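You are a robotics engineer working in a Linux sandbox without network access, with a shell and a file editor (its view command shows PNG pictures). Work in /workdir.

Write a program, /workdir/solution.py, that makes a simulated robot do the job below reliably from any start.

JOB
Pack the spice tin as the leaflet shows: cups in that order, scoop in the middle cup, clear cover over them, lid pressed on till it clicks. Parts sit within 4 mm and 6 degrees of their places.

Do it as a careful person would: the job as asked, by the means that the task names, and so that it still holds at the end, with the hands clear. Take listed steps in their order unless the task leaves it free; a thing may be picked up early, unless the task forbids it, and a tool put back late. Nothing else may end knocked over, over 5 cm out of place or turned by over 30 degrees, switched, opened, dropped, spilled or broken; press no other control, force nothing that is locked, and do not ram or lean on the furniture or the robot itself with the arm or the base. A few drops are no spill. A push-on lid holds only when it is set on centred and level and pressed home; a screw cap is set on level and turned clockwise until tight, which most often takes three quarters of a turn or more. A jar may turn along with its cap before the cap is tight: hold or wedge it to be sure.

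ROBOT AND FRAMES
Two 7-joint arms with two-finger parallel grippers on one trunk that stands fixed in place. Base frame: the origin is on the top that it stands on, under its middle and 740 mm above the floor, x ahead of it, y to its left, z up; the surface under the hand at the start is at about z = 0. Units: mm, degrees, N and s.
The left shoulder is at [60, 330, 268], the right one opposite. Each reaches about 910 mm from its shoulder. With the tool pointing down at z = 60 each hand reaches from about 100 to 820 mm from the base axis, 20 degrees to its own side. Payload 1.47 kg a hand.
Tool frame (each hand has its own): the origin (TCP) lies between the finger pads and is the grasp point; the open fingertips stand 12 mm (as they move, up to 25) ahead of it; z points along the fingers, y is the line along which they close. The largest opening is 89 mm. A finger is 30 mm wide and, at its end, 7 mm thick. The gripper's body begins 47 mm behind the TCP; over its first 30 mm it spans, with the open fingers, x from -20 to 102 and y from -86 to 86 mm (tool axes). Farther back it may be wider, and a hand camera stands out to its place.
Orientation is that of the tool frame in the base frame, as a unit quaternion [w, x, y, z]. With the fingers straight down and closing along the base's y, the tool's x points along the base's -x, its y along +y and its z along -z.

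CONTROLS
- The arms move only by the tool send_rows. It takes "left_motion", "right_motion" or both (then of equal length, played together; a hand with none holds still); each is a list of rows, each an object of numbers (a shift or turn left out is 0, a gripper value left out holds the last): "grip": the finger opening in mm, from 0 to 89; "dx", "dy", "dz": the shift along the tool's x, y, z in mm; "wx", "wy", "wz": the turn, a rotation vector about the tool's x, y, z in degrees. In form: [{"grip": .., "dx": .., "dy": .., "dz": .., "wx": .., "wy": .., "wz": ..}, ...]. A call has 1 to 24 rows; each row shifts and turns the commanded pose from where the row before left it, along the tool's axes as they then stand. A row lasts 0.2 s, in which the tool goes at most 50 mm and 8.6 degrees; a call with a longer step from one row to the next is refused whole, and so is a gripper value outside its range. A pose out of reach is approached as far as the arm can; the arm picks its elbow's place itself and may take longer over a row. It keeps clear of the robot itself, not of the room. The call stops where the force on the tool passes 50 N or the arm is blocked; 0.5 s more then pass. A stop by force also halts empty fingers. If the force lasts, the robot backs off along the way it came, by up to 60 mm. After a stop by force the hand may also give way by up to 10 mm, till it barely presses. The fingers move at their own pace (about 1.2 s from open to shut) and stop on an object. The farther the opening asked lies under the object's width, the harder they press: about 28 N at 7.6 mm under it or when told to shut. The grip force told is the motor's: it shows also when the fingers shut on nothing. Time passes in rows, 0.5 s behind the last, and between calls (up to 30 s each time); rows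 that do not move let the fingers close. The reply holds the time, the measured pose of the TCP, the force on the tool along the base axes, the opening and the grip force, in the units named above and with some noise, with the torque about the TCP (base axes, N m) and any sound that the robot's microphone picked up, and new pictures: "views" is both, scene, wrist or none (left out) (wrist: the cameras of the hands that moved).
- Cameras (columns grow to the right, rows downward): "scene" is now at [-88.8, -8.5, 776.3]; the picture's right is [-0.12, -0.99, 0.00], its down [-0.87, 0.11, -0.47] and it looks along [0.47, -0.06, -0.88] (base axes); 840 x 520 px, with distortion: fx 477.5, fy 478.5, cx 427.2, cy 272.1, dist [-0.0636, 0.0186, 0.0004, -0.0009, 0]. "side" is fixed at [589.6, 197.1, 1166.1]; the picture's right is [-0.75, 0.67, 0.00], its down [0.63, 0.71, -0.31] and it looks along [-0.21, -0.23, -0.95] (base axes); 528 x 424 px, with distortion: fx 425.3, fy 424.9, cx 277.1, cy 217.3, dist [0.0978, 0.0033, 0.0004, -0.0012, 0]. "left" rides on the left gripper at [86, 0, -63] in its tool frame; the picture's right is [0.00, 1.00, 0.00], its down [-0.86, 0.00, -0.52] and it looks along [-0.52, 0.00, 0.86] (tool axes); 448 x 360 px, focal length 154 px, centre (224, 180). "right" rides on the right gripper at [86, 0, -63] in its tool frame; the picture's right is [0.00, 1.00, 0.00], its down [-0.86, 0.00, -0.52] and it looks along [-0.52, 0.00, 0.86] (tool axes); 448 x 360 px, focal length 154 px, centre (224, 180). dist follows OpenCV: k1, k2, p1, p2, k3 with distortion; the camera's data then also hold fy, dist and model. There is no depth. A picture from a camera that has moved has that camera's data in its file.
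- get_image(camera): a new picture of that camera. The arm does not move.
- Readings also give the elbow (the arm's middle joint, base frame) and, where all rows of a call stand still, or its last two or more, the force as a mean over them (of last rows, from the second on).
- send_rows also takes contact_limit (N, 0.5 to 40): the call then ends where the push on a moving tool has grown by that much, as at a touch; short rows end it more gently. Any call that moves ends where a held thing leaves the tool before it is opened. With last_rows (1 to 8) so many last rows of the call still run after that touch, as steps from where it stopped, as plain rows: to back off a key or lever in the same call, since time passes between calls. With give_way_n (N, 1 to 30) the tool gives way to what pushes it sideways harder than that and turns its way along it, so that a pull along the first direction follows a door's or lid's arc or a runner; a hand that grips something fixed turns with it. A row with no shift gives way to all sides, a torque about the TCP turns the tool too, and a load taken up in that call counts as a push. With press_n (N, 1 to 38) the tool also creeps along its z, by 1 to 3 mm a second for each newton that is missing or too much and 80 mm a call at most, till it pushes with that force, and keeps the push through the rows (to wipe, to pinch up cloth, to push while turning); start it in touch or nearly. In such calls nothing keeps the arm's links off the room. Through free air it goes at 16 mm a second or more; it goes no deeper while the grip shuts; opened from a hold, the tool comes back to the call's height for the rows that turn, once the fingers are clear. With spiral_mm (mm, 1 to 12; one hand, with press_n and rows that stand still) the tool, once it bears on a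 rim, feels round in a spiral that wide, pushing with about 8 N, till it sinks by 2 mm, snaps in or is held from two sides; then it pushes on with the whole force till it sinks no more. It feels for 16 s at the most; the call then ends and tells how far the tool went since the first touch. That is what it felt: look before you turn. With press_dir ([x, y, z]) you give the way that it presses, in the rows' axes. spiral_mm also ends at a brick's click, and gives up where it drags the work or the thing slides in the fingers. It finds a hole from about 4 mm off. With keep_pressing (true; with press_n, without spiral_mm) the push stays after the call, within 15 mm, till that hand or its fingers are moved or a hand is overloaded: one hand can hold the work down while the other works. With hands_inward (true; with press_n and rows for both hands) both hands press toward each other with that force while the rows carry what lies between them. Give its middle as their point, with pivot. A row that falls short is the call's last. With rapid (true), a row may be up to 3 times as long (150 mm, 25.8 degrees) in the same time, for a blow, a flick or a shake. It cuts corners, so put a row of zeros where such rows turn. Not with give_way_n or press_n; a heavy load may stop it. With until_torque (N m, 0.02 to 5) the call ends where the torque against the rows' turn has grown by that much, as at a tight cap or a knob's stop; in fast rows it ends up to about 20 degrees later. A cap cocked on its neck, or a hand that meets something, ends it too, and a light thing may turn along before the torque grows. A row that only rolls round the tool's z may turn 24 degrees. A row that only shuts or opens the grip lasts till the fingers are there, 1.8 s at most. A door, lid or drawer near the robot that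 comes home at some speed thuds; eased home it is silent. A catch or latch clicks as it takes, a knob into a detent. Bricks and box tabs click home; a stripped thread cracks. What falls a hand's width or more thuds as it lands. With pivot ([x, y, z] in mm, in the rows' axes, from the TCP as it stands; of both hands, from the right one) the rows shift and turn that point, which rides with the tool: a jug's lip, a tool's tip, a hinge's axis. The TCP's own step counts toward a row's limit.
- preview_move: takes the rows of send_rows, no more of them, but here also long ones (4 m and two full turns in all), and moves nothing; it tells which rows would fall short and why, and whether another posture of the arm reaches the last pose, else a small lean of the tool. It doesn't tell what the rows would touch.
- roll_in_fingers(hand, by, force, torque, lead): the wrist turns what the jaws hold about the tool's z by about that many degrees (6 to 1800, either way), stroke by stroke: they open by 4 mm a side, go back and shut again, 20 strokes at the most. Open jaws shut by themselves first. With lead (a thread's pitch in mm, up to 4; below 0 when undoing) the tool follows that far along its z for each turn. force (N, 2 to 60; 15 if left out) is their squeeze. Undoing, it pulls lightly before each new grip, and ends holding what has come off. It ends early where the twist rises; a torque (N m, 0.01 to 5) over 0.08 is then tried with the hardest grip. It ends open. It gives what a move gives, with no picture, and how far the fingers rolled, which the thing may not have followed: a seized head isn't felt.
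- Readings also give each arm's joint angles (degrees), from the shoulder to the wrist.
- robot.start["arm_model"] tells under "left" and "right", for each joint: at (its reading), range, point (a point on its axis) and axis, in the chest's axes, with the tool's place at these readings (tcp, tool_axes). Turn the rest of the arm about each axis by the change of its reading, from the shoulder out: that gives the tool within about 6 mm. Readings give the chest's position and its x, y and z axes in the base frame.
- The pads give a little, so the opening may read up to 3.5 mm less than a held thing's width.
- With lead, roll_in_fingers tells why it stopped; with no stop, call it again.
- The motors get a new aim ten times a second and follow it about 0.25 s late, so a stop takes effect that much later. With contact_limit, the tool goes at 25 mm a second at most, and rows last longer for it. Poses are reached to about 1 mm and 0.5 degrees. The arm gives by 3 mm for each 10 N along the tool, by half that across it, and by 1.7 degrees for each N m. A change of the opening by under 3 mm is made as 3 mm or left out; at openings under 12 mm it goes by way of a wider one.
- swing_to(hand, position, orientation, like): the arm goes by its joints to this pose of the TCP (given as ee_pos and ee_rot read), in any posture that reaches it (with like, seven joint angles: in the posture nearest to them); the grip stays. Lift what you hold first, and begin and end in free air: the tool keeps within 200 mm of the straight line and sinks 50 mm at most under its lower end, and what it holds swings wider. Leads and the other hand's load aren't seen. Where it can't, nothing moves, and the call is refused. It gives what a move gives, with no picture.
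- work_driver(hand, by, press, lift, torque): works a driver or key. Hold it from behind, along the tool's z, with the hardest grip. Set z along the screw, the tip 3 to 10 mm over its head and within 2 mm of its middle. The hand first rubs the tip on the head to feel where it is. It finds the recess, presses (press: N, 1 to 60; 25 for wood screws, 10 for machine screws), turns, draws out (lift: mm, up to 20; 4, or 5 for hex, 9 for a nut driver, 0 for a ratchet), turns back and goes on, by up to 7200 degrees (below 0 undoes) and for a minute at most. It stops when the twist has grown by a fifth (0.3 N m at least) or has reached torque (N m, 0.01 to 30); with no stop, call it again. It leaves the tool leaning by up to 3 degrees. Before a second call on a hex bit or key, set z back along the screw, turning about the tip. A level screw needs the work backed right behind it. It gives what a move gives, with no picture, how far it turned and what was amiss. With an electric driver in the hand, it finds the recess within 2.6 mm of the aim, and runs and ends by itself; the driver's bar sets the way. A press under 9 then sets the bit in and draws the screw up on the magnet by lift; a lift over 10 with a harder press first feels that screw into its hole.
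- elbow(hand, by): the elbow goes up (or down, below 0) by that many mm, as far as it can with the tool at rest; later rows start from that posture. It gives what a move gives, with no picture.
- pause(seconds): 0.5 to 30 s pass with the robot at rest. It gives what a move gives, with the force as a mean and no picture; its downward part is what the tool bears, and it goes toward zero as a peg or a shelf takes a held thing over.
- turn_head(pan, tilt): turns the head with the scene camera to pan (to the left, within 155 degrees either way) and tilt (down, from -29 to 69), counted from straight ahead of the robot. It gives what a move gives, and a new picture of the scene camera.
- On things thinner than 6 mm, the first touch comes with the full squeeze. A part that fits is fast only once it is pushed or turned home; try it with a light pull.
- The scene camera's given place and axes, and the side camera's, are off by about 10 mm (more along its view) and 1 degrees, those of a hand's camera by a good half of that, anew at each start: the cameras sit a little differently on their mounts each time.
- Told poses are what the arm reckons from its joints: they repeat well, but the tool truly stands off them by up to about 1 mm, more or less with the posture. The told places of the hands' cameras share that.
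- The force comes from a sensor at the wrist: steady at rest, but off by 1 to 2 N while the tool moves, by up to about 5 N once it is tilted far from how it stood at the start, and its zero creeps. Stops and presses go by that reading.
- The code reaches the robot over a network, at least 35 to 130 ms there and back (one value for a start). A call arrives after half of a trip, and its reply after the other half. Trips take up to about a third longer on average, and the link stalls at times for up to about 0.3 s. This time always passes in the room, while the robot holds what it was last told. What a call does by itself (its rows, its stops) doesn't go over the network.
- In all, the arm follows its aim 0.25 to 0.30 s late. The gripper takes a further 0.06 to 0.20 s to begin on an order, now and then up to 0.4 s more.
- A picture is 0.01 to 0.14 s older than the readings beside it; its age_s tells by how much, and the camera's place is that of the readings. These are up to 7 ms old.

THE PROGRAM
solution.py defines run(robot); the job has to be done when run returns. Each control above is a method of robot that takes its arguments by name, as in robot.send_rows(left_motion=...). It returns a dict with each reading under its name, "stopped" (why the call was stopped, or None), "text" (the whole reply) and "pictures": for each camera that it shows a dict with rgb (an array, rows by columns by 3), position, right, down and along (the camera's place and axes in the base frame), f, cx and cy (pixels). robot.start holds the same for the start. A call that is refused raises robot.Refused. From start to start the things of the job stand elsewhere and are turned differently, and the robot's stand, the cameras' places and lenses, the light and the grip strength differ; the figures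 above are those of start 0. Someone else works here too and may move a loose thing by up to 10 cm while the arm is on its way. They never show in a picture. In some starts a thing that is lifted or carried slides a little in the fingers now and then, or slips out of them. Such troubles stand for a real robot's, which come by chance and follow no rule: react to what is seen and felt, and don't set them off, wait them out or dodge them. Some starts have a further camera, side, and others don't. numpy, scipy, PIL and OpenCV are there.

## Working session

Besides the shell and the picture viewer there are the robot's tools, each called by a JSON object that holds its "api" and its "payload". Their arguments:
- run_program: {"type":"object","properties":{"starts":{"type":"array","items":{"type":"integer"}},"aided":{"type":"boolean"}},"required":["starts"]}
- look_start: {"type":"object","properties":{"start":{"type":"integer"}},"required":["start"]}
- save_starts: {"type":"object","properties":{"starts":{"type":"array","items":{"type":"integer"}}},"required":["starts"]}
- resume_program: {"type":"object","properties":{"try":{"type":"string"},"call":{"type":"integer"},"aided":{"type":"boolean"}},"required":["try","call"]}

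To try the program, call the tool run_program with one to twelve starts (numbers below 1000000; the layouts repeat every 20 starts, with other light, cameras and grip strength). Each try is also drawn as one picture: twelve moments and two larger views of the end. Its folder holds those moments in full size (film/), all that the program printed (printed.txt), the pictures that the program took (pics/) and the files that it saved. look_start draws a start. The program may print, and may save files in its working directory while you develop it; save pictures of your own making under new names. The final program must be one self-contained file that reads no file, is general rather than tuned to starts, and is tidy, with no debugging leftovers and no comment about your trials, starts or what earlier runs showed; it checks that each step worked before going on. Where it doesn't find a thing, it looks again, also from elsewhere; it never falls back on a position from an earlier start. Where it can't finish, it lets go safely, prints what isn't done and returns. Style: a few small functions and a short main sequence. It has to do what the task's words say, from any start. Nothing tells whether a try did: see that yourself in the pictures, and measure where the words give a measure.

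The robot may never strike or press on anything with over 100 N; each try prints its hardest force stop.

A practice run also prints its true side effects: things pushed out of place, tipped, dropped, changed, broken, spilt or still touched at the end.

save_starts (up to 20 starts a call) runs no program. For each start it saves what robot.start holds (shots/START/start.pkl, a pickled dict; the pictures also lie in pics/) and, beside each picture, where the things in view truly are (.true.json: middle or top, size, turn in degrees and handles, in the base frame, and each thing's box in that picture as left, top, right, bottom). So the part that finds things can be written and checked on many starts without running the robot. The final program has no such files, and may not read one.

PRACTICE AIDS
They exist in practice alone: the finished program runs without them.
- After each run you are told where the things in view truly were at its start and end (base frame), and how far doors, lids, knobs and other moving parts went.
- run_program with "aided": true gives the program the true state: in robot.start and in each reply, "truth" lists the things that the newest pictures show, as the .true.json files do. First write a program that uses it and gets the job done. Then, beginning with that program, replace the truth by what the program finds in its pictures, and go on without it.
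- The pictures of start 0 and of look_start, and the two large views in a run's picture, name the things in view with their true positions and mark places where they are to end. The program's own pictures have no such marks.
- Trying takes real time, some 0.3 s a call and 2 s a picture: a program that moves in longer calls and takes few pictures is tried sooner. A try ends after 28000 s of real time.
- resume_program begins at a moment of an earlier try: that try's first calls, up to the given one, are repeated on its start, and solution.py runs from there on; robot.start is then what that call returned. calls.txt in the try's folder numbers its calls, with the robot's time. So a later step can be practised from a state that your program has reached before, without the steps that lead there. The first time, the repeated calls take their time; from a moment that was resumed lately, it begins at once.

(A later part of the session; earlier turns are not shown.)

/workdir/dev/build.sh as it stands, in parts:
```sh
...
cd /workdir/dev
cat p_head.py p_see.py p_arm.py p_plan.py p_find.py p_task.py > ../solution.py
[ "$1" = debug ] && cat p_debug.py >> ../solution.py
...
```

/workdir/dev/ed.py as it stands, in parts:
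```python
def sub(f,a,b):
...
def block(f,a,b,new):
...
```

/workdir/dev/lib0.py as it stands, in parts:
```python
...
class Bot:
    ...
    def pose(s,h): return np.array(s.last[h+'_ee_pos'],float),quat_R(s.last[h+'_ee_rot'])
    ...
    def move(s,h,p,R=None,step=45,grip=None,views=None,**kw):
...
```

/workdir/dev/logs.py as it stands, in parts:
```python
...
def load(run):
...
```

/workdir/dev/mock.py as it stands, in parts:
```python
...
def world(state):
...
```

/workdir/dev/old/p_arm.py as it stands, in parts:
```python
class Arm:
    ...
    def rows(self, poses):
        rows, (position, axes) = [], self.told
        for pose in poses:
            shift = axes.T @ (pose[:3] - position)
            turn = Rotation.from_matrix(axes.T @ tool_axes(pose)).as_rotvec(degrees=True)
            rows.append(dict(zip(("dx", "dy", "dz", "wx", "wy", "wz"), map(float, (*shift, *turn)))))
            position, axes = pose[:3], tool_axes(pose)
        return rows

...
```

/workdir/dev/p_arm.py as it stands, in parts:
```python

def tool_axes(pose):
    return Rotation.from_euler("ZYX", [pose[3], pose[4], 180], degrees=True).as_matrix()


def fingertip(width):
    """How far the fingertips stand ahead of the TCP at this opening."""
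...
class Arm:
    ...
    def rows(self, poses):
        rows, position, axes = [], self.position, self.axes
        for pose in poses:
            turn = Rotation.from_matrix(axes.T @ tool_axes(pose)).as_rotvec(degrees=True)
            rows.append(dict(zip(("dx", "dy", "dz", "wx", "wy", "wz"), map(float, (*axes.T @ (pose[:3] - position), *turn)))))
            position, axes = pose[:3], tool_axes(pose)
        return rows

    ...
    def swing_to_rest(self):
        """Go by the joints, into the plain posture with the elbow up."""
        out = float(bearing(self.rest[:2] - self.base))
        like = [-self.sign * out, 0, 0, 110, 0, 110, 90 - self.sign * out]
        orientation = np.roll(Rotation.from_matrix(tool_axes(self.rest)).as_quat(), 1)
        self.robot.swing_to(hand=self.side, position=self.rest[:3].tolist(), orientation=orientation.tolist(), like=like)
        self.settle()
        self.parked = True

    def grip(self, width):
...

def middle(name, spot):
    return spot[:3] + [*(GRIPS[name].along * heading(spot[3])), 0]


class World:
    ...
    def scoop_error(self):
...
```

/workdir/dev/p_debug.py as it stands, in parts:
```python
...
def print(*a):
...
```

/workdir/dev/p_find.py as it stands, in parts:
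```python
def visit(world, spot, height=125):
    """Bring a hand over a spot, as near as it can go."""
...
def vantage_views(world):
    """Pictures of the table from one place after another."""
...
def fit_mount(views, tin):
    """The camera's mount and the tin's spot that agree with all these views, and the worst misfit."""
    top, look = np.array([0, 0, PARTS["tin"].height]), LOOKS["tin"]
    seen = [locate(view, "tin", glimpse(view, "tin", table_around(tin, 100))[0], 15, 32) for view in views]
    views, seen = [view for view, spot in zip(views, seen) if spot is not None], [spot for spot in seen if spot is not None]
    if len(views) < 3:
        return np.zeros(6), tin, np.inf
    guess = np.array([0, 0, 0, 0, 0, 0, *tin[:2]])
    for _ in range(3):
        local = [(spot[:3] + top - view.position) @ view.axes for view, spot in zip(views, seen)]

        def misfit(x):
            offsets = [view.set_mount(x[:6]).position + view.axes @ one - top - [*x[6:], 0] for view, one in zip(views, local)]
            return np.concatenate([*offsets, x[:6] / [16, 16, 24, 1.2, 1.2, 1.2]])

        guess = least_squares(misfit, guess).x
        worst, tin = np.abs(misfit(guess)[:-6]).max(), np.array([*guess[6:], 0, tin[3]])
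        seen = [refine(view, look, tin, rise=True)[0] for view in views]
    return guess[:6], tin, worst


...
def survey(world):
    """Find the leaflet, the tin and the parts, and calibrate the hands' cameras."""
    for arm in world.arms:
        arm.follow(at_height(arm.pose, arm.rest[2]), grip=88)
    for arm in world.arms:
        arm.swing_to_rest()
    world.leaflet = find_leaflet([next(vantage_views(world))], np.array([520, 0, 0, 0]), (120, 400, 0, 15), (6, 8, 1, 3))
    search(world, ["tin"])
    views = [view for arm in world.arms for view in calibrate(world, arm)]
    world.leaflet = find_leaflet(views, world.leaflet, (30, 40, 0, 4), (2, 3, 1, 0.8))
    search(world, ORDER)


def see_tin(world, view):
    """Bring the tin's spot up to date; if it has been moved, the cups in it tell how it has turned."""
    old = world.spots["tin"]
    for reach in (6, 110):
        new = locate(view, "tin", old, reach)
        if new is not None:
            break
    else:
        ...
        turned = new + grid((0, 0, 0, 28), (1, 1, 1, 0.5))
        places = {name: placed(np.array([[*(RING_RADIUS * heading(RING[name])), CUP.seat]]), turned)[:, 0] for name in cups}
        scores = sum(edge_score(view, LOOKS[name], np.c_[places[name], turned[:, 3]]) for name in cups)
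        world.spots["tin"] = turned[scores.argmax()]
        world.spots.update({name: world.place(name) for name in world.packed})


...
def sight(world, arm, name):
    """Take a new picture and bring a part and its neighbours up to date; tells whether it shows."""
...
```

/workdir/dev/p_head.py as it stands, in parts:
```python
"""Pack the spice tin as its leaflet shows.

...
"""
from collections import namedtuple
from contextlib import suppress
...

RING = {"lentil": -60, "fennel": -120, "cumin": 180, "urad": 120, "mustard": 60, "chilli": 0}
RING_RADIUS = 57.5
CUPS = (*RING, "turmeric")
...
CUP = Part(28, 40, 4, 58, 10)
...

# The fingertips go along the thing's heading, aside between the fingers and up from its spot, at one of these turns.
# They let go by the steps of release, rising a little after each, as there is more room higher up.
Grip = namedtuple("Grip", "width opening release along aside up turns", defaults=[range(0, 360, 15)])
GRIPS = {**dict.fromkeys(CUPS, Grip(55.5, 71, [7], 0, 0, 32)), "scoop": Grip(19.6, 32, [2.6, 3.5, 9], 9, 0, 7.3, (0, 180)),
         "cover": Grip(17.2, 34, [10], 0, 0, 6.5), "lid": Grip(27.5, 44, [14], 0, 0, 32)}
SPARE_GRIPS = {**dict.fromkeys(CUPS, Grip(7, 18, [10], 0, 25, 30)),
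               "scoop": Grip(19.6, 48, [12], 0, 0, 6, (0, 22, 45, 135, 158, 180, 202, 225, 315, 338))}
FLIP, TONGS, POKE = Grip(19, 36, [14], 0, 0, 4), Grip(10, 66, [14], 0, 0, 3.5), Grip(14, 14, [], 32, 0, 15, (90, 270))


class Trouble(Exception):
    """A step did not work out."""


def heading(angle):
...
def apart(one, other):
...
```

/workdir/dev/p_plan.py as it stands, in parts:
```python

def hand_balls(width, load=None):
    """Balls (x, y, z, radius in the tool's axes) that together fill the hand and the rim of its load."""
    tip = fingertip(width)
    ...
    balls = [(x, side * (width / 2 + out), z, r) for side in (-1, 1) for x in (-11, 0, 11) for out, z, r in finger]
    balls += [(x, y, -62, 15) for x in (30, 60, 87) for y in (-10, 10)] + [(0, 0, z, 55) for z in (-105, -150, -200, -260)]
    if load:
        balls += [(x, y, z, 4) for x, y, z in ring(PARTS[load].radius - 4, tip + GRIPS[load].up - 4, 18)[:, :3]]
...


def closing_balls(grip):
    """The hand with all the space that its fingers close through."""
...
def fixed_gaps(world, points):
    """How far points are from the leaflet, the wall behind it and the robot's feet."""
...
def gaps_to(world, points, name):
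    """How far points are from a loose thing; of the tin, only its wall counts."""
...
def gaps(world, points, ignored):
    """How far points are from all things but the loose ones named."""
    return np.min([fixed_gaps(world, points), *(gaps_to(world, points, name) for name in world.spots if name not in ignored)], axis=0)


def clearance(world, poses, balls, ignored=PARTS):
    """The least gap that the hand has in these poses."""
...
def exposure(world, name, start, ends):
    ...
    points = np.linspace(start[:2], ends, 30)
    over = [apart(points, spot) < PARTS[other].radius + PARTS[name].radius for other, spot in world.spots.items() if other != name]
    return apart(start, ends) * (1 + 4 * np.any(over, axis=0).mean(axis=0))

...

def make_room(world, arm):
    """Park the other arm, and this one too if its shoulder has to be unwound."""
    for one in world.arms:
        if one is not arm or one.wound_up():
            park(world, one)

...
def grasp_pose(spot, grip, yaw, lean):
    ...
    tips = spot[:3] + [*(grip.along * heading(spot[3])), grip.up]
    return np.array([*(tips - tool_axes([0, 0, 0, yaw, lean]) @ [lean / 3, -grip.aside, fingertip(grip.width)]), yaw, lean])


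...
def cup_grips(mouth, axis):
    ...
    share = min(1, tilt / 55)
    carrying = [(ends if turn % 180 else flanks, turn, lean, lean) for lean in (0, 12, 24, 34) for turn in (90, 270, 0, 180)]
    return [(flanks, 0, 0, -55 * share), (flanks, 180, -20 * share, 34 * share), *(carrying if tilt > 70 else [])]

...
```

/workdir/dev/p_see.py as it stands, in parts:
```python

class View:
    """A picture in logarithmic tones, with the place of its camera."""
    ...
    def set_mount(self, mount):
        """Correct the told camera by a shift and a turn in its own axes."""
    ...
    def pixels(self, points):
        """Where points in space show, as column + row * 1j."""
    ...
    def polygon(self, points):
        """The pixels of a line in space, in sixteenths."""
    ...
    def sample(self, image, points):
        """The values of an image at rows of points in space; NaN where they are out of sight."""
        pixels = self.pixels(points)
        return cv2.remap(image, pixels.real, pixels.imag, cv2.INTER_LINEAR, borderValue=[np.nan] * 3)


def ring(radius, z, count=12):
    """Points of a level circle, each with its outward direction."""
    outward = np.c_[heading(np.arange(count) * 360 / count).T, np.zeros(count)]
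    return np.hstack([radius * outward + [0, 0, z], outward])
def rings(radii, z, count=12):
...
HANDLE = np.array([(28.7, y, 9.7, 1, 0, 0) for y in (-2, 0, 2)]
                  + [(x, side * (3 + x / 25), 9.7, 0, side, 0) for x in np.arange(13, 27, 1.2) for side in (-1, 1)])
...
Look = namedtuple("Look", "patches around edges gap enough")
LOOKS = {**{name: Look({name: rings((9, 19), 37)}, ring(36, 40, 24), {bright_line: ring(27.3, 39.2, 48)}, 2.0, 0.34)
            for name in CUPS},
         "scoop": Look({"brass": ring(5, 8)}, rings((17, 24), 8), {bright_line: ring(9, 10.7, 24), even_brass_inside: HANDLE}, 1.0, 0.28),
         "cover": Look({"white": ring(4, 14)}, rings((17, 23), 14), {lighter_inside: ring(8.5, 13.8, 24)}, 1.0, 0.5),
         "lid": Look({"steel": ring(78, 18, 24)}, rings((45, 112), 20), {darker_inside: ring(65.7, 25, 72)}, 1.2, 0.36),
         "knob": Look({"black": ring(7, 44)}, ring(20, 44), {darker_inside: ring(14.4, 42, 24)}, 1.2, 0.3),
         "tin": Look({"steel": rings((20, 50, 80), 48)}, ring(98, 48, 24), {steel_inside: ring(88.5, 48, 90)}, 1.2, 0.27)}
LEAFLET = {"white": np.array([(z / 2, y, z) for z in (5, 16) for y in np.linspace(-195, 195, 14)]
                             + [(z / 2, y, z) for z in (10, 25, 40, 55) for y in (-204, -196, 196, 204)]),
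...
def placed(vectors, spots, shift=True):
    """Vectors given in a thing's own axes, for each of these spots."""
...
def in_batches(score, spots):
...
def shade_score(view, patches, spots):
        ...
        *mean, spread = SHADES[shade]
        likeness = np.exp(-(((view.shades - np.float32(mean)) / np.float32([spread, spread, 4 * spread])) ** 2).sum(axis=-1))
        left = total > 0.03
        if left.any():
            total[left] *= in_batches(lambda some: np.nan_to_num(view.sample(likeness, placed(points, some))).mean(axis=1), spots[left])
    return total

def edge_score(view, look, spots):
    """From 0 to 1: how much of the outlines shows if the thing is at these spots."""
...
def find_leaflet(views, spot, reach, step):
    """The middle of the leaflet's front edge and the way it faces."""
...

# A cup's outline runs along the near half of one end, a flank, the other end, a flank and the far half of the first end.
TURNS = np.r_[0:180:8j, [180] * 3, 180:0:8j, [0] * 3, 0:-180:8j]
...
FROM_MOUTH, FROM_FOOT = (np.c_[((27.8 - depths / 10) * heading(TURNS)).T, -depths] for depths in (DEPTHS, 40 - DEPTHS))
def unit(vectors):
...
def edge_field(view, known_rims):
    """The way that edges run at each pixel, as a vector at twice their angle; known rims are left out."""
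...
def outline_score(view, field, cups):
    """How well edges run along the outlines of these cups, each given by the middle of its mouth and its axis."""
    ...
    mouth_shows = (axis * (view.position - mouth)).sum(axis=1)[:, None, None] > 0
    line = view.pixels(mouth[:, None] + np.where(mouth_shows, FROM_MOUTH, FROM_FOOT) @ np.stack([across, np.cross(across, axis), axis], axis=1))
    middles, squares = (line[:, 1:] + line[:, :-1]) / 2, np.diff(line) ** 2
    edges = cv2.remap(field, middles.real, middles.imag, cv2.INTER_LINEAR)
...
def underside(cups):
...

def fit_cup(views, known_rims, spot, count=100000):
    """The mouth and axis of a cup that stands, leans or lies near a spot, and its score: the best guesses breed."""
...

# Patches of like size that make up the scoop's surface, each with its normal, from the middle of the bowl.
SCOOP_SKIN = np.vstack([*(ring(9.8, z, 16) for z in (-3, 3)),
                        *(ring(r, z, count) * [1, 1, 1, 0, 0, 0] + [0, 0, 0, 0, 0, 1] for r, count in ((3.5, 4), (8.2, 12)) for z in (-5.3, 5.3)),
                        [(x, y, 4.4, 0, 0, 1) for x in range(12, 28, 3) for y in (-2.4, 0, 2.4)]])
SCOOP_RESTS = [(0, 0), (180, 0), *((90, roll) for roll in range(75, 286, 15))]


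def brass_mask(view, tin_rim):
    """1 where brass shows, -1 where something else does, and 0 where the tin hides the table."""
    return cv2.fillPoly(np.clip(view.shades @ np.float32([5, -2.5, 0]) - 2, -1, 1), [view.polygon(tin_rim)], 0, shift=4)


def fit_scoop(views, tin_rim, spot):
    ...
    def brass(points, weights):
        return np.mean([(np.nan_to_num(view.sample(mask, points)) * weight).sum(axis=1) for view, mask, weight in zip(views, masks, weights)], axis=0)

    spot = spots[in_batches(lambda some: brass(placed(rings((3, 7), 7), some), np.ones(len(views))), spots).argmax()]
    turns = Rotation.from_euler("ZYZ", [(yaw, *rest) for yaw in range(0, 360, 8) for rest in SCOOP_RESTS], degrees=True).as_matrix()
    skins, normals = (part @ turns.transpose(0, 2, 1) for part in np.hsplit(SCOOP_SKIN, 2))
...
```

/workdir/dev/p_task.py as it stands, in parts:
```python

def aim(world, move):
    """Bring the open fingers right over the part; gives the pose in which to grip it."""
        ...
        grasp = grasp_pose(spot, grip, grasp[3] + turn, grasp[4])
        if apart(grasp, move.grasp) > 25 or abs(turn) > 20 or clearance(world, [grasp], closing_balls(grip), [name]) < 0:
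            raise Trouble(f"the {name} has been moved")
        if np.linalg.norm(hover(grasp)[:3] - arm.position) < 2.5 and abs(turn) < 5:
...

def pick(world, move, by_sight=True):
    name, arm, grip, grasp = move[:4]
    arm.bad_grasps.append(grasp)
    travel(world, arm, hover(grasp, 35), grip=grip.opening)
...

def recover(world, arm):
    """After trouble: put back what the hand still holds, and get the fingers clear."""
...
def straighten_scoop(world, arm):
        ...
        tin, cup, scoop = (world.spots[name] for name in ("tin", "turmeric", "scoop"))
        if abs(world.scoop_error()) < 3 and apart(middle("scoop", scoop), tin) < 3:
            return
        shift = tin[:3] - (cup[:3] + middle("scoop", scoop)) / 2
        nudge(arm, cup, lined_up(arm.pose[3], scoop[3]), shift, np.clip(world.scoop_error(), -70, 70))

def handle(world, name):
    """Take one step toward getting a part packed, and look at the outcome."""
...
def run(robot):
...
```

```bash
cd /workdir/dev; cat > e4.py <<'EOF'
from ed import *
# ---- head
block('p_head.py','"""Pack the spice','from collections','''"""Pack the spice tin as its leaflet shows: the cups, the scoop, the clear cover and the lid. See run() at the end.

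A spot (x, y, z, yaw) tells where a thing is: the middle of its foot, for the scoop that of its
bowl and the heading of its handle. A pose (x, y, z, yaw, lean) tells where a hand is: yaw is the
heading of its camera side, counted on past 180 degrees as the wrist winds, and lean dips that side.
"""
''')
sub('p_head.py','RING = {','# The leaflet\'s cups in their order, each with its heading from the middle of the tin.\nRING = {')
block('p_head.py','# The fingertips go along','class Trouble','''# The fingertips go along the thing's heading, aside between the fingers and up from its spot, at one of these turns.
# They let go by the steps of release, rising a little after each, as there is more room higher up.
Grip = namedtuple("Grip", "width opening release along aside up turns", defaults=[range(0, 360, 15)])
GRIPS = {**dict.fromkeys(CUPS, Grip(55.5, 71, [7], 0, 0, 32)),
         "scoop": Grip(19.6, 32, [2.6, 3.5, 9], 9, 0, 7.3, (0, 180)),
         "cover": Grip(17.2, 34, [10], 0, 0, 6.5),
         "lid": Grip(27.5, 44, [14], 0, 0, 32)}
SPARE_GRIPS = {**dict.fromkeys(CUPS, Grip(7, 18, [10], 0, 25, 30)),
               "scoop": Grip(19.6, 48, [12], 0, 0, 6, (0, 22, 45, 135, 158, 180, 202, 225, 315, 338))}
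FLIP, TONGS, POKE = Grip(19, 36, [14], 0, 0, 4), Grip(10, 66, [14], 0, 0, 3.5), Grip(14, 14, [], 32, 0, 15, (90, 270))


''')
# ---- see
f='p_see.py'
sub(f,'class View:','# ---- Seeing ----\n\nclass View:')
sub(f,'''         "scoop": Look({"brass": ring(5, 8)}, rings((17, 24), 8), {bright_line: ring(9, 10.7, 24), even_brass_inside: HANDLE}, 1.0, 0.28),
''','''         "scoop": Look({"brass": ring(5, 8)}, rings((17, 24), 8),
                       {bright_line: ring(9, 10.7, 24), even_brass_inside: HANDLE}, 1.0, 0.28),
''')
sub(f,'''ring(98, 48, 24), {steel_inside''','''ring(98, 48, 24),
                     {steel_inside''')
sub(f,'''        likeness = np.exp(-(((view.shades - np.float32(mean)) / np.float32([spread, spread, 4 * spread])) ** 2).sum(axis=-1))
        left = total > 0.03
        if left.any():
            total[left] *= in_batches(lambda some: np.nan_to_num(view.sample(likeness, placed(points, some))).mean(axis=1), spots[left])
''','''        deviation = (view.shades - np.float32(mean)) / np.float32([spread, spread, 4 * spread])
        likeness, left = np.exp(-(deviation ** 2).sum(axis=-1)), total > 0.03
        if left.any():
            total[left] *= in_batches(lambda some: view.read(likeness, placed(points, some)).mean(axis=1), spots[left])
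''')
sub(f,'''cv2.INTER_LINEAR, borderValue=[np.nan] * 3)
''','''cv2.INTER_LINEAR, borderValue=[np.nan] * 3)

    def read(self, image, points):
        """The same, with 0 where they are out of sight."""
        return np.nan_to_num(self.sample(image, points))
''')
sub(f,"# A cup's outline runs along the near half of one end, a flank, the other end, a flank and the far half of the first end.",
      "# ---- Seeing parts that have fallen over ----\n\n# A cup's outline runs along the near half of one end, a flank, the other end, a flank and the far half of the first.")
sub(f,'''    line = view.pixels(mouth[:, None] + np.where(mouth_shows, FROM_MOUTH, FROM_FOOT) @ np.stack([across, np.cross(across, axis), axis], axis=1))
''','''    axes = np.stack([across, np.cross(across, axis), axis], axis=1)
    line = view.pixels(mouth[:, None] + np.where(mouth_shows, FROM_MOUTH, FROM_FOOT) @ axes)
''')
block(f,'def fit_cup(','# Patches of like size','''def random_cups(chance, spot, count):
    """Cups that stand, lean, lie or are upside down near a spot, on the table or over it."""
    cosine, sine = heading(np.interp(chance.uniform(0, 1, count), (0, 0.62, 0.96, 0.961), (0, 84, 84, 178)))
    mouths = spot[:2] + chance.uniform(-140, 140, (count, 2))
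    cups = np.c_[mouths, np.zeros(count), (sine * heading(chance.uniform(0, 360, count))).T, cosine]
    cups[:, 2] = np.maximum(2, chance.uniform(-20, 50, count) * (cosine > 0.11)) - underside(cups)
    return cups


def fit_cup(views, known_rims, spot):
    """The mouth and axis of a cup that lies anyhow near a spot, and its score: the best guesses breed."""
    chance, fields = np.random.default_rng(0), [edge_field(view, known_rims) for view in views]
    cups = random_cups(chance, spot, 100000)
    for blur, keep in ((3, 2000), (2.5, 1000), (2, 500), (1.5, 200), (1, 50), (0.7, 10), (0.5, 1)):
        seen = [(view, cv2.GaussianBlur(field, (0, 0), blur)) for view, field in zip(views, fields)]
        scores = in_batches(lambda some: np.mean([outline_score(*one, some) for one in seen], axis=0), cups)
        scores -= np.abs(underside(cups) - 24.5) > 27.5
        best, changes = cups[np.argsort(-scores)[:keep]], chance.normal(0, blur, (20000, 6)) * np.repeat([1, 0.04], 3)
        cups = np.vstack([best, best.repeat(20000 // keep, axis=0) + changes])
        cups[:, 3:] = unit(cups[:, 3:])
    return best[0, :3], best[0, 3:], scores.max()


''')
sub(f,'''[0, 0, 0, 0, 0, 1] for r, count in''','''[0, 0, 0, 0, 0, 1]
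                          for r, count in''')
sub(f,'''SCOOP_RESTS = [(0, 0), (180, 0), *((90, roll) for roll in range(75, 286, 15))]
''','''SCOOP_RESTS = [(yaw, *rest) for yaw in range(0, 360, 8)
               for rest in [(0, 0), (180, 0), *((90, roll) for roll in range(75, 286, 15))]]
''')
sub(f,'''    return cv2.fillPoly(np.clip(view.shades @ np.float32([5, -2.5, 0]) - 2, -1, 1), [view.polygon(tin_rim)], 0, shift=4)
''','''    brassiness = view.shades @ np.float32([5, -2.5, 0]) - 2
    return cv2.fillPoly(np.clip(brassiness, -1, 1), [view.polygon(tin_rim)], 0, shift=4)
''')
sub(f,'''        return np.mean([(np.nan_to_num(view.sample(mask, points)) * weight).sum(axis=1) for view, mask, weight in zip(views, masks, weights)], axis=0)
''','''        return np.mean([(view.read(mask, points) * weight).sum(axis=1)
                        for view, mask, weight in zip(views, masks, weights)], axis=0)
''')
sub(f,'''[(yaw, *rest) for yaw in range(0, 360, 8) for rest in SCOOP_RESTS], degrees''','''SCOOP_RESTS, degrees''')
# ---- arm
f='p_arm.py'
sub(f,'def tool_axes(pose):','# ---- Moving an arm ----\n\ndef tool_axes(pose):')
sub(f,'''            turn = Rotation.from_matrix(axes.T @ tool_axes(pose)).as_rotvec(degrees=True)
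            rows.append(dict(zip(("dx", "dy", "dz", "wx", "wy", "wz"), map(float, (*axes.T @ (pose[:3] - position), *turn)))))
''','''            shift = axes.T @ (pose[:3] - position)
            turn = Rotation.from_matrix(axes.T @ tool_axes(pose)).as_rotvec(degrees=True)
            rows.append(dict(zip(("dx", "dy", "dz", "wx", "wy", "wz"), map(float, (*shift, *turn)))))
''')
sub(f,'''.as_quat(), 1)
        self.robot.swing_to(hand=self.side, position=self.rest[:3].tolist(), orientation=orientation.tolist(), like=like)''','''.as_quat(), 1).tolist()
        self.robot.swing_to(hand=self.side, position=self.rest[:3].tolist(), orientation=orientation, like=like)''')
# ---- plan
f='p_plan.py'
sub(f,'def hand_balls(width','# ---- Planning ways and grips ----\n\ndef hand_balls(width')
sub(f,'''for y in (-10, 10)] + [(0, 0, z, 55)''','''for y in (-10, 10)]
    balls += [(0, 0, z, 55)''')
sub(f,'''    return np.min([fixed_gaps(world, points), *(gaps_to(world, points, name) for name in world.spots if name not in ignored)], axis=0)
''','''    loose = [gaps_to(world, points, name) for name in world.spots if name not in ignored]
    return np.min([fixed_gaps(world, points), *loose], axis=0)
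''')
sub(f,'''PARTS[name].radius for other, spot in world.spots.items() if other != name]''','''PARTS[name].radius
            for other, spot in world.spots.items() if other != name]''')
sub(f,'''    return np.array([*(tips - tool_axes([0, 0, 0, yaw, lean]) @ [lean / 3, -grip.aside, fingertip(grip.width)]), yaw, lean])
''','''    from_tcp = tool_axes([0, 0, 0, yaw, lean]) @ [lean / 3, -grip.aside, fingertip(grip.width)]
    return np.array([*(tips - from_tcp), yaw, lean])
''')
sub(f,'''turn, lean, lean) for lean in (0, 12, 24, 34) for turn in (90, 270, 0, 180)]''','''turn, lean, lean)
                for lean in (0, 12, 24, 34) for turn in (90, 270, 0, 180)]''')
# ---- find
f='p_find.py'
sub(f,'def middle(name, spot):','# ---- Finding things ----\n\ndef middle(name, spot):')
sub(f,'''    views, seen = [view for view, spot in zip(views, seen) if spot is not None], [spot for spot in seen if spot is not None]
''','''    views = [view for view, spot in zip(views, seen) if spot is not None]
    seen = [spot for spot in seen if spot is not None]
''')
sub(f,'''            offsets = [view.set_mount(x[:6]).position + view.axes @ one - top - [*x[6:], 0] for view, one in zip(views, local)]
            return np.concatenate([*offsets, x[:6] / [16, 16, 24, 1.2, 1.2, 1.2]])
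''','''            tops = [view.set_mount(x[:6]).position + view.axes @ one for view, one in zip(views, local)]
            return np.concatenate([*(tops - top - [*x[6:], 0]), x[:6] / [16, 16, 24, 1.2, 1.2, 1.2]])
''')
sub(f,'''    make_room(world, arm)
    for _ in range(3):
        views = []
        for winding, *where in ((-60, 250, 30, 0), (-75, 140, 25, 45), (-20, 175, 0, -10), (30, 140, 25, -45), (75, 115, 45, 0)):
''','''    lookouts = ((-60, 250, 30, 0), (-75, 140, 25, 45), (-20, 175, 0, -10), (30, 140, 25, -45), (75, 115, 45, 0))
    make_room(world, arm)
    for _ in range(3):
        views = []
        for winding, *where in lookouts:
''')
sub(f,'''    world.leaflet = find_leaflet([next(vantage_views(world))], np.array([520, 0, 0, 0]), (120, 400, 0, 15), (6, 8, 1, 3))
''','''    scene, back_of_table = next(vantage_views(world)), np.array([520, 0, 0, 0])
    world.leaflet = find_leaflet([scene], back_of_table, (120, 400, 0, 15), (6, 8, 1, 3))
''')
sub(f,'''        places = {name: placed(np.array([[*(RING_RADIUS * heading(RING[name])), CUP.seat]]), turned)[:, 0] for name in cups}
        scores = sum(edge_score(view, LOOKS[name], np.c_[places[name], turned[:, 3]]) for name in cups)
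''','''        seats = {name: np.array([[*(RING_RADIUS * heading(RING[name])), CUP.seat]]) for name in cups}
        scores = sum(edge_score(view, LOOKS[name], np.c_[placed(seats[name], turned)[:, 0], turned[:, 3]])
                     for name in cups)
''')
# ---- task
f='p_task.py'
sub(f,'def aim(world, move):','# ---- Taking and placing ----\n\ndef aim(world, move):')
sub(f,'''        if apart(grasp, move.grasp) > 25 or abs(turn) > 20 or clearance(world, [grasp], closing_balls(grip), [name]) < 0:
''','''        room = clearance(world, [grasp], closing_balls(grip), [name])
        if apart(grasp, move.grasp) > 25 or abs(turn) > 20 or room < 0:
''')
sub(f,'''def pick(world, move, by_sight=True):
''','''def pick(world, move, by_sight=True):
    """Take a part and lift it."""
''')
sub(f,'def recover(world, arm):','# ---- Putting things right ----\n\ndef recover(world, arm):')
sub(f,'def handle(world, name):','# ---- The job ----\n\ndef handle(world, name):')
sub(f,'''abs(world.scoop_error()) < 3 and''','''abs(world.scoop_error()) < 3.5 and''')
sub(f,'''shift = tin[:3] - (cup[:3] + middle("scoop", scoop)) / 2''','''shift = tin[:2] - (cup[:2] + middle("scoop", scoop)[:2]) / 2''')
EOF
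python e4.py && ./build.sh && awk 'length>120 {print FILENAME":"FNR": "$0}' p_head.py p_see.py p_arm.py p_plan.py p_find.py p_task.py; python s48.py '061*' ; ls s4*.py | tr '\n' ' '; grep -l fit_cup s*.py
```

```text
t69 15 5 tilt 180/90 up -0.0 yaw 28/40 off 2.6 score 20.7  1.5s
t69 47 5 tilt 90/90 up -0.3 yaw 154/150 off 1.7 score 20.3  2.0s
t69 68 5 tilt 0/0 up 0.0 yaw 136/134 off 0.6 score 35.7  1.3s
t69 118 5 tilt 0/0 up 0.0 yaw -160/-164 off 1.6 score 22.0  1.4s
t69 156 5 tilt 0/0 up 0.0 yaw -112/-107 off 1.4 score 35.0  1.2s
t69 214 5 tilt 0/0 up 0.0 yaw -160/-166 off 2.7 score 21.6  1.1s
t69 252 5 tilt 0/0 up 0.0 yaw -128/-130 off 2.1 score 34.8  1.1s
s4.py s40.py s41.py s42.py s43.py s44.py s45.py s46.py s47.py s48.py Traceback (most recent call last):
  File "/workdir/dev/e4.py", line 125, in <module>
    sub(f,'def middle(name, spot):','# ---- Finding things ----\n\ndef middle(name, spot):')
    ~~~^^^^^^^^^^^^^^^^^^^^^^^^^^^^^^^^^^^^^^^^^^^^^^^^^^^^^^^^^^^^^^^^^^^^^^^^^^^^^^^^^^^^^
  File "/workdir/dev/ed.py", line 2, in sub
    s=open(f).read(); assert s.count(a)==1,(f,a,s.count(a)); open(f,'w').write(s.replace(a,b))
                             ^^^^^^^^^^^^^
AssertionError: ('p_find.py', 'def middle(name, spot):', 0)
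```

```bash
cd /workdir/dev; grep -n "^def middle\|^class World\|^def visit" p_*.py; cp bak062/p_*.py .; python - <<'EOF'
s=open('e4.py').read()
s=s.replace("sub(f,'def middle(name, spot):','# ---- Finding things ----\\n\\ndef middle(name, spot):')","sub('p_arm.py','def middle(name, spot):','# ---- What is known of the table ----\\n\\ndef middle(name, spot):')\nsub(f,'def visit(world','# ---- Finding things ----\\n\\ndef visit(world')")
open('e4.py','w').write(s)
EOF
python e4.py && ./build.sh && awk 'length>120 {print FILENAME":"FNR": "$0}' p_head.py p_see.py p_arm.py p_plan.py p_find.py p_task.py
cat > s53.py <<'EOF'
"""old vs tidied code on logged pictures"""
import runpy, sys, numpy as np
sys.path.insert(0,'/workdir/dev')
from data import load
A,B=(runpy.run_path(p) for p in ('/workdir/dev/bak062/solution.py','/workdir/solution.py'))
L=load('/workdir/runs/062_start137/log.pkl')
cal=[e for e in L if e['tag'].startswith('calibrate')][:5]
for M in (A,B):
    print(np.round(M['fit_mount']([M['View'](e['pic']) for e in cal],np.array([340.,0,0,0]))[0],4))
g=[e for e in L if e['cam']!='scene' and 70<e['call']<100][:5]
for M in (A,B):
    vs=[M['View'](e['pic'],e['used']) for e in g]; sp=g[0]['spots']['lentil']; r=M['ring'](88,48,64)[:,:3]+g[0]['spots']['tin'][:3]
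    print([np.round(x,3) for x in M['fit_cup'](vs,[r],sp)], np.round(M['fit_scoop'](vs,r,sp)[2],3), M['glimpse'](vs[0],'lentil',M['table_around'](sp,100)), M['hand_balls'](40,'lid').sum(), M['grasp_pose'](sp,M['GRIPS']['scoop'],30,18))
EOF
python s53.py
```

```text
p_arm.py:138:def middle(name, spot):
p_arm.py:142:class World:
p_find.py:3:def visit(world, spot, height=125):
1242 ../solution.py
[-4.3  -0.84  0.37 -0.4  -0.04 -0.11]
[-4.3  -0.84  0.37 -0.4  -0.04 -0.11]
[array([201.12, 294.22,  38.49]), array([-0.06,  0.02,  1.  ]), np.float32(0.693)] 52.931 (array([200.13, 294.34,   0.  ,   0.03]), np.float64(0.6285423868723257)) 489.4671400928674 [210.87 286.35  32.92  30.    18.  ]
[array([201.12, 294.22,  38.49]), array([-0.06,  0.02,  1.  ]), np.float32(0.693)] 52.931 (array([200.13, 294.34,   0.  ,   0.03]), np.float64(0.6285423868723257)) 489.4671400928674 [210.87 286.35  32.92  30.    18.  ]
```

```bash
cd /workdir; cp solution.py dev/final_candidate1.py; md5sum solution.py; grep -n "print\|open(\|truth\|pickle\|_G\b" solution.py; grep -n "#" solution.py | cut -c1-150; ls runs/062_start137; tail -62 solution.py
```

```text
1122b29d5e446a44eaf9abb42129a70d  solution.py
1214:        print(f"Trying again, as {trouble}.")
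1239:        print(f"Giving up, as {trouble}. Not packed: {', '.join(name for name in ORDER if name not in world.packed)}.")
16:# The leaflet's cups in their order, each with its heading from the middle of the tin.
22:# seat and carry: the height of the foot when packed and on the way;
23:# fall: how far over its seat a part is let go, where the fingers have no room to go with it
29:# The fingertips go along the thing's heading, aside between the fingers and up from its spot, at one of these turns.
30:# They let go by the steps of release, rising a little after each, as there is more room higher up.
70:# ---- Seeing ----
150:# A shade is red less green, blue less green and green, each counted from the table's, and its spread.
158:# patches: shades on the thing; around: where bare table shows; edges: its sharpest outlines by their contrast,
159:# which is taken over gap to either side; enough: the score that they have to reach
265:# ---- Seeing parts that have fallen over ----
267:# A cup's outline runs along the near half of one end, a flank, the other end, a flank and the far half of the first.
325:# Patches of like size that make up the scoop's surface, each with its normal, from the middle of the bowl.
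361:# ---- Moving an arm ----
381:# offset and turn: the held part's spot, counted from the hand's pose; origin: the pose in which it was taken
496:# ---- What is known of the table ----
539:# ---- Planning ways and grips ----
677:# over: the pose that the part is carried to; packs: whether that is over the tin or over a free spot
748:            # Leaning straight outward would stretch the wrist till it flips.
779:# ---- Finding things ----
975:# ---- Taking and placing ----
1110:# ---- Putting things right ----
1186:# ---- The job ----
calls.txt
film
film.png
log.pkl
notes.txt
pics
printed.txt
solution.py
            return
        shift = tin[:2] - (cup[:2] + middle("scoop", scoop)[:2]) / 2
        nudge(arm, cup, lined_up(arm.pose[3], scoop[3]), shift, np.clip(world.scoop_error(), -70, 70))


# ---- The job ----

def handle(world, name):
    """Take one step toward getting a part packed, and look at the outcome."""
    arm = find(world, name)
    if name == "cover" or not (world.in_place(name) if name == "lid" else world.misfit(name) < 12):
        move = first_in_reach(world, plans(world, name))
        pick(world, move)
        if not move.packs:
            return set_down(world, move.arm, move.over)
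        travel(world, move.arm, move.over)
        put_in(world, move.arm)
        arm = find(world, name)
    if name in CUPS and 2.3 < world.misfit(name) < 12:
        nudge(arm, world.spots[name], arm.pose[3], world.place(name) - world.spots[name])
        find(world, name)
    if name == "scoop" and world.misfit(name) < 12:
        straighten_scoop(world, arm)
    if world.in_place(name):
        world.packed.add(name)


def attempt(world, step, name):
    """Take a step and tell whether it went through; if not, get the hands clear."""
    try:
        step(world, name)
        return True
    except (Trouble, world.robot.Refused) as trouble:
        print(f"Trying again, as {trouble}.")
    for arm in world.arms:
        if not arm.parked:
            recover(world, arm)
    return False


def pack(world, names):
    """Pack these parts in their order, taking one up again if it is seen out of place."""
    tries = dict.fromkeys(names, 0)
    while name := next((name for name in names if name not in world.packed), None):
        tries[name] += 1
        if tries[name] > 10:
            raise Trouble(f"the {name} does not get to its place")
        if not attempt(world, handle, name) and name not in ("cover", "lid"):
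            attempt(world, stand_up if name in CUPS else turn_up, name)


def run(robot):
    world = World(robot)
    try:
        survey(world)
        for names in (CUPS, ["scoop"], ["cover", "lid"]):
            pack(world, names)
    except (Trouble, robot.Refused) as trouble:
        print(f"Giving up, as {trouble}. Not packed: {', '.join(name for name in ORDER if name not in world.packed)}.")
    for arm in world.arms:
        with suppress(Trouble, robot.Refused):
            park(world, arm)
```

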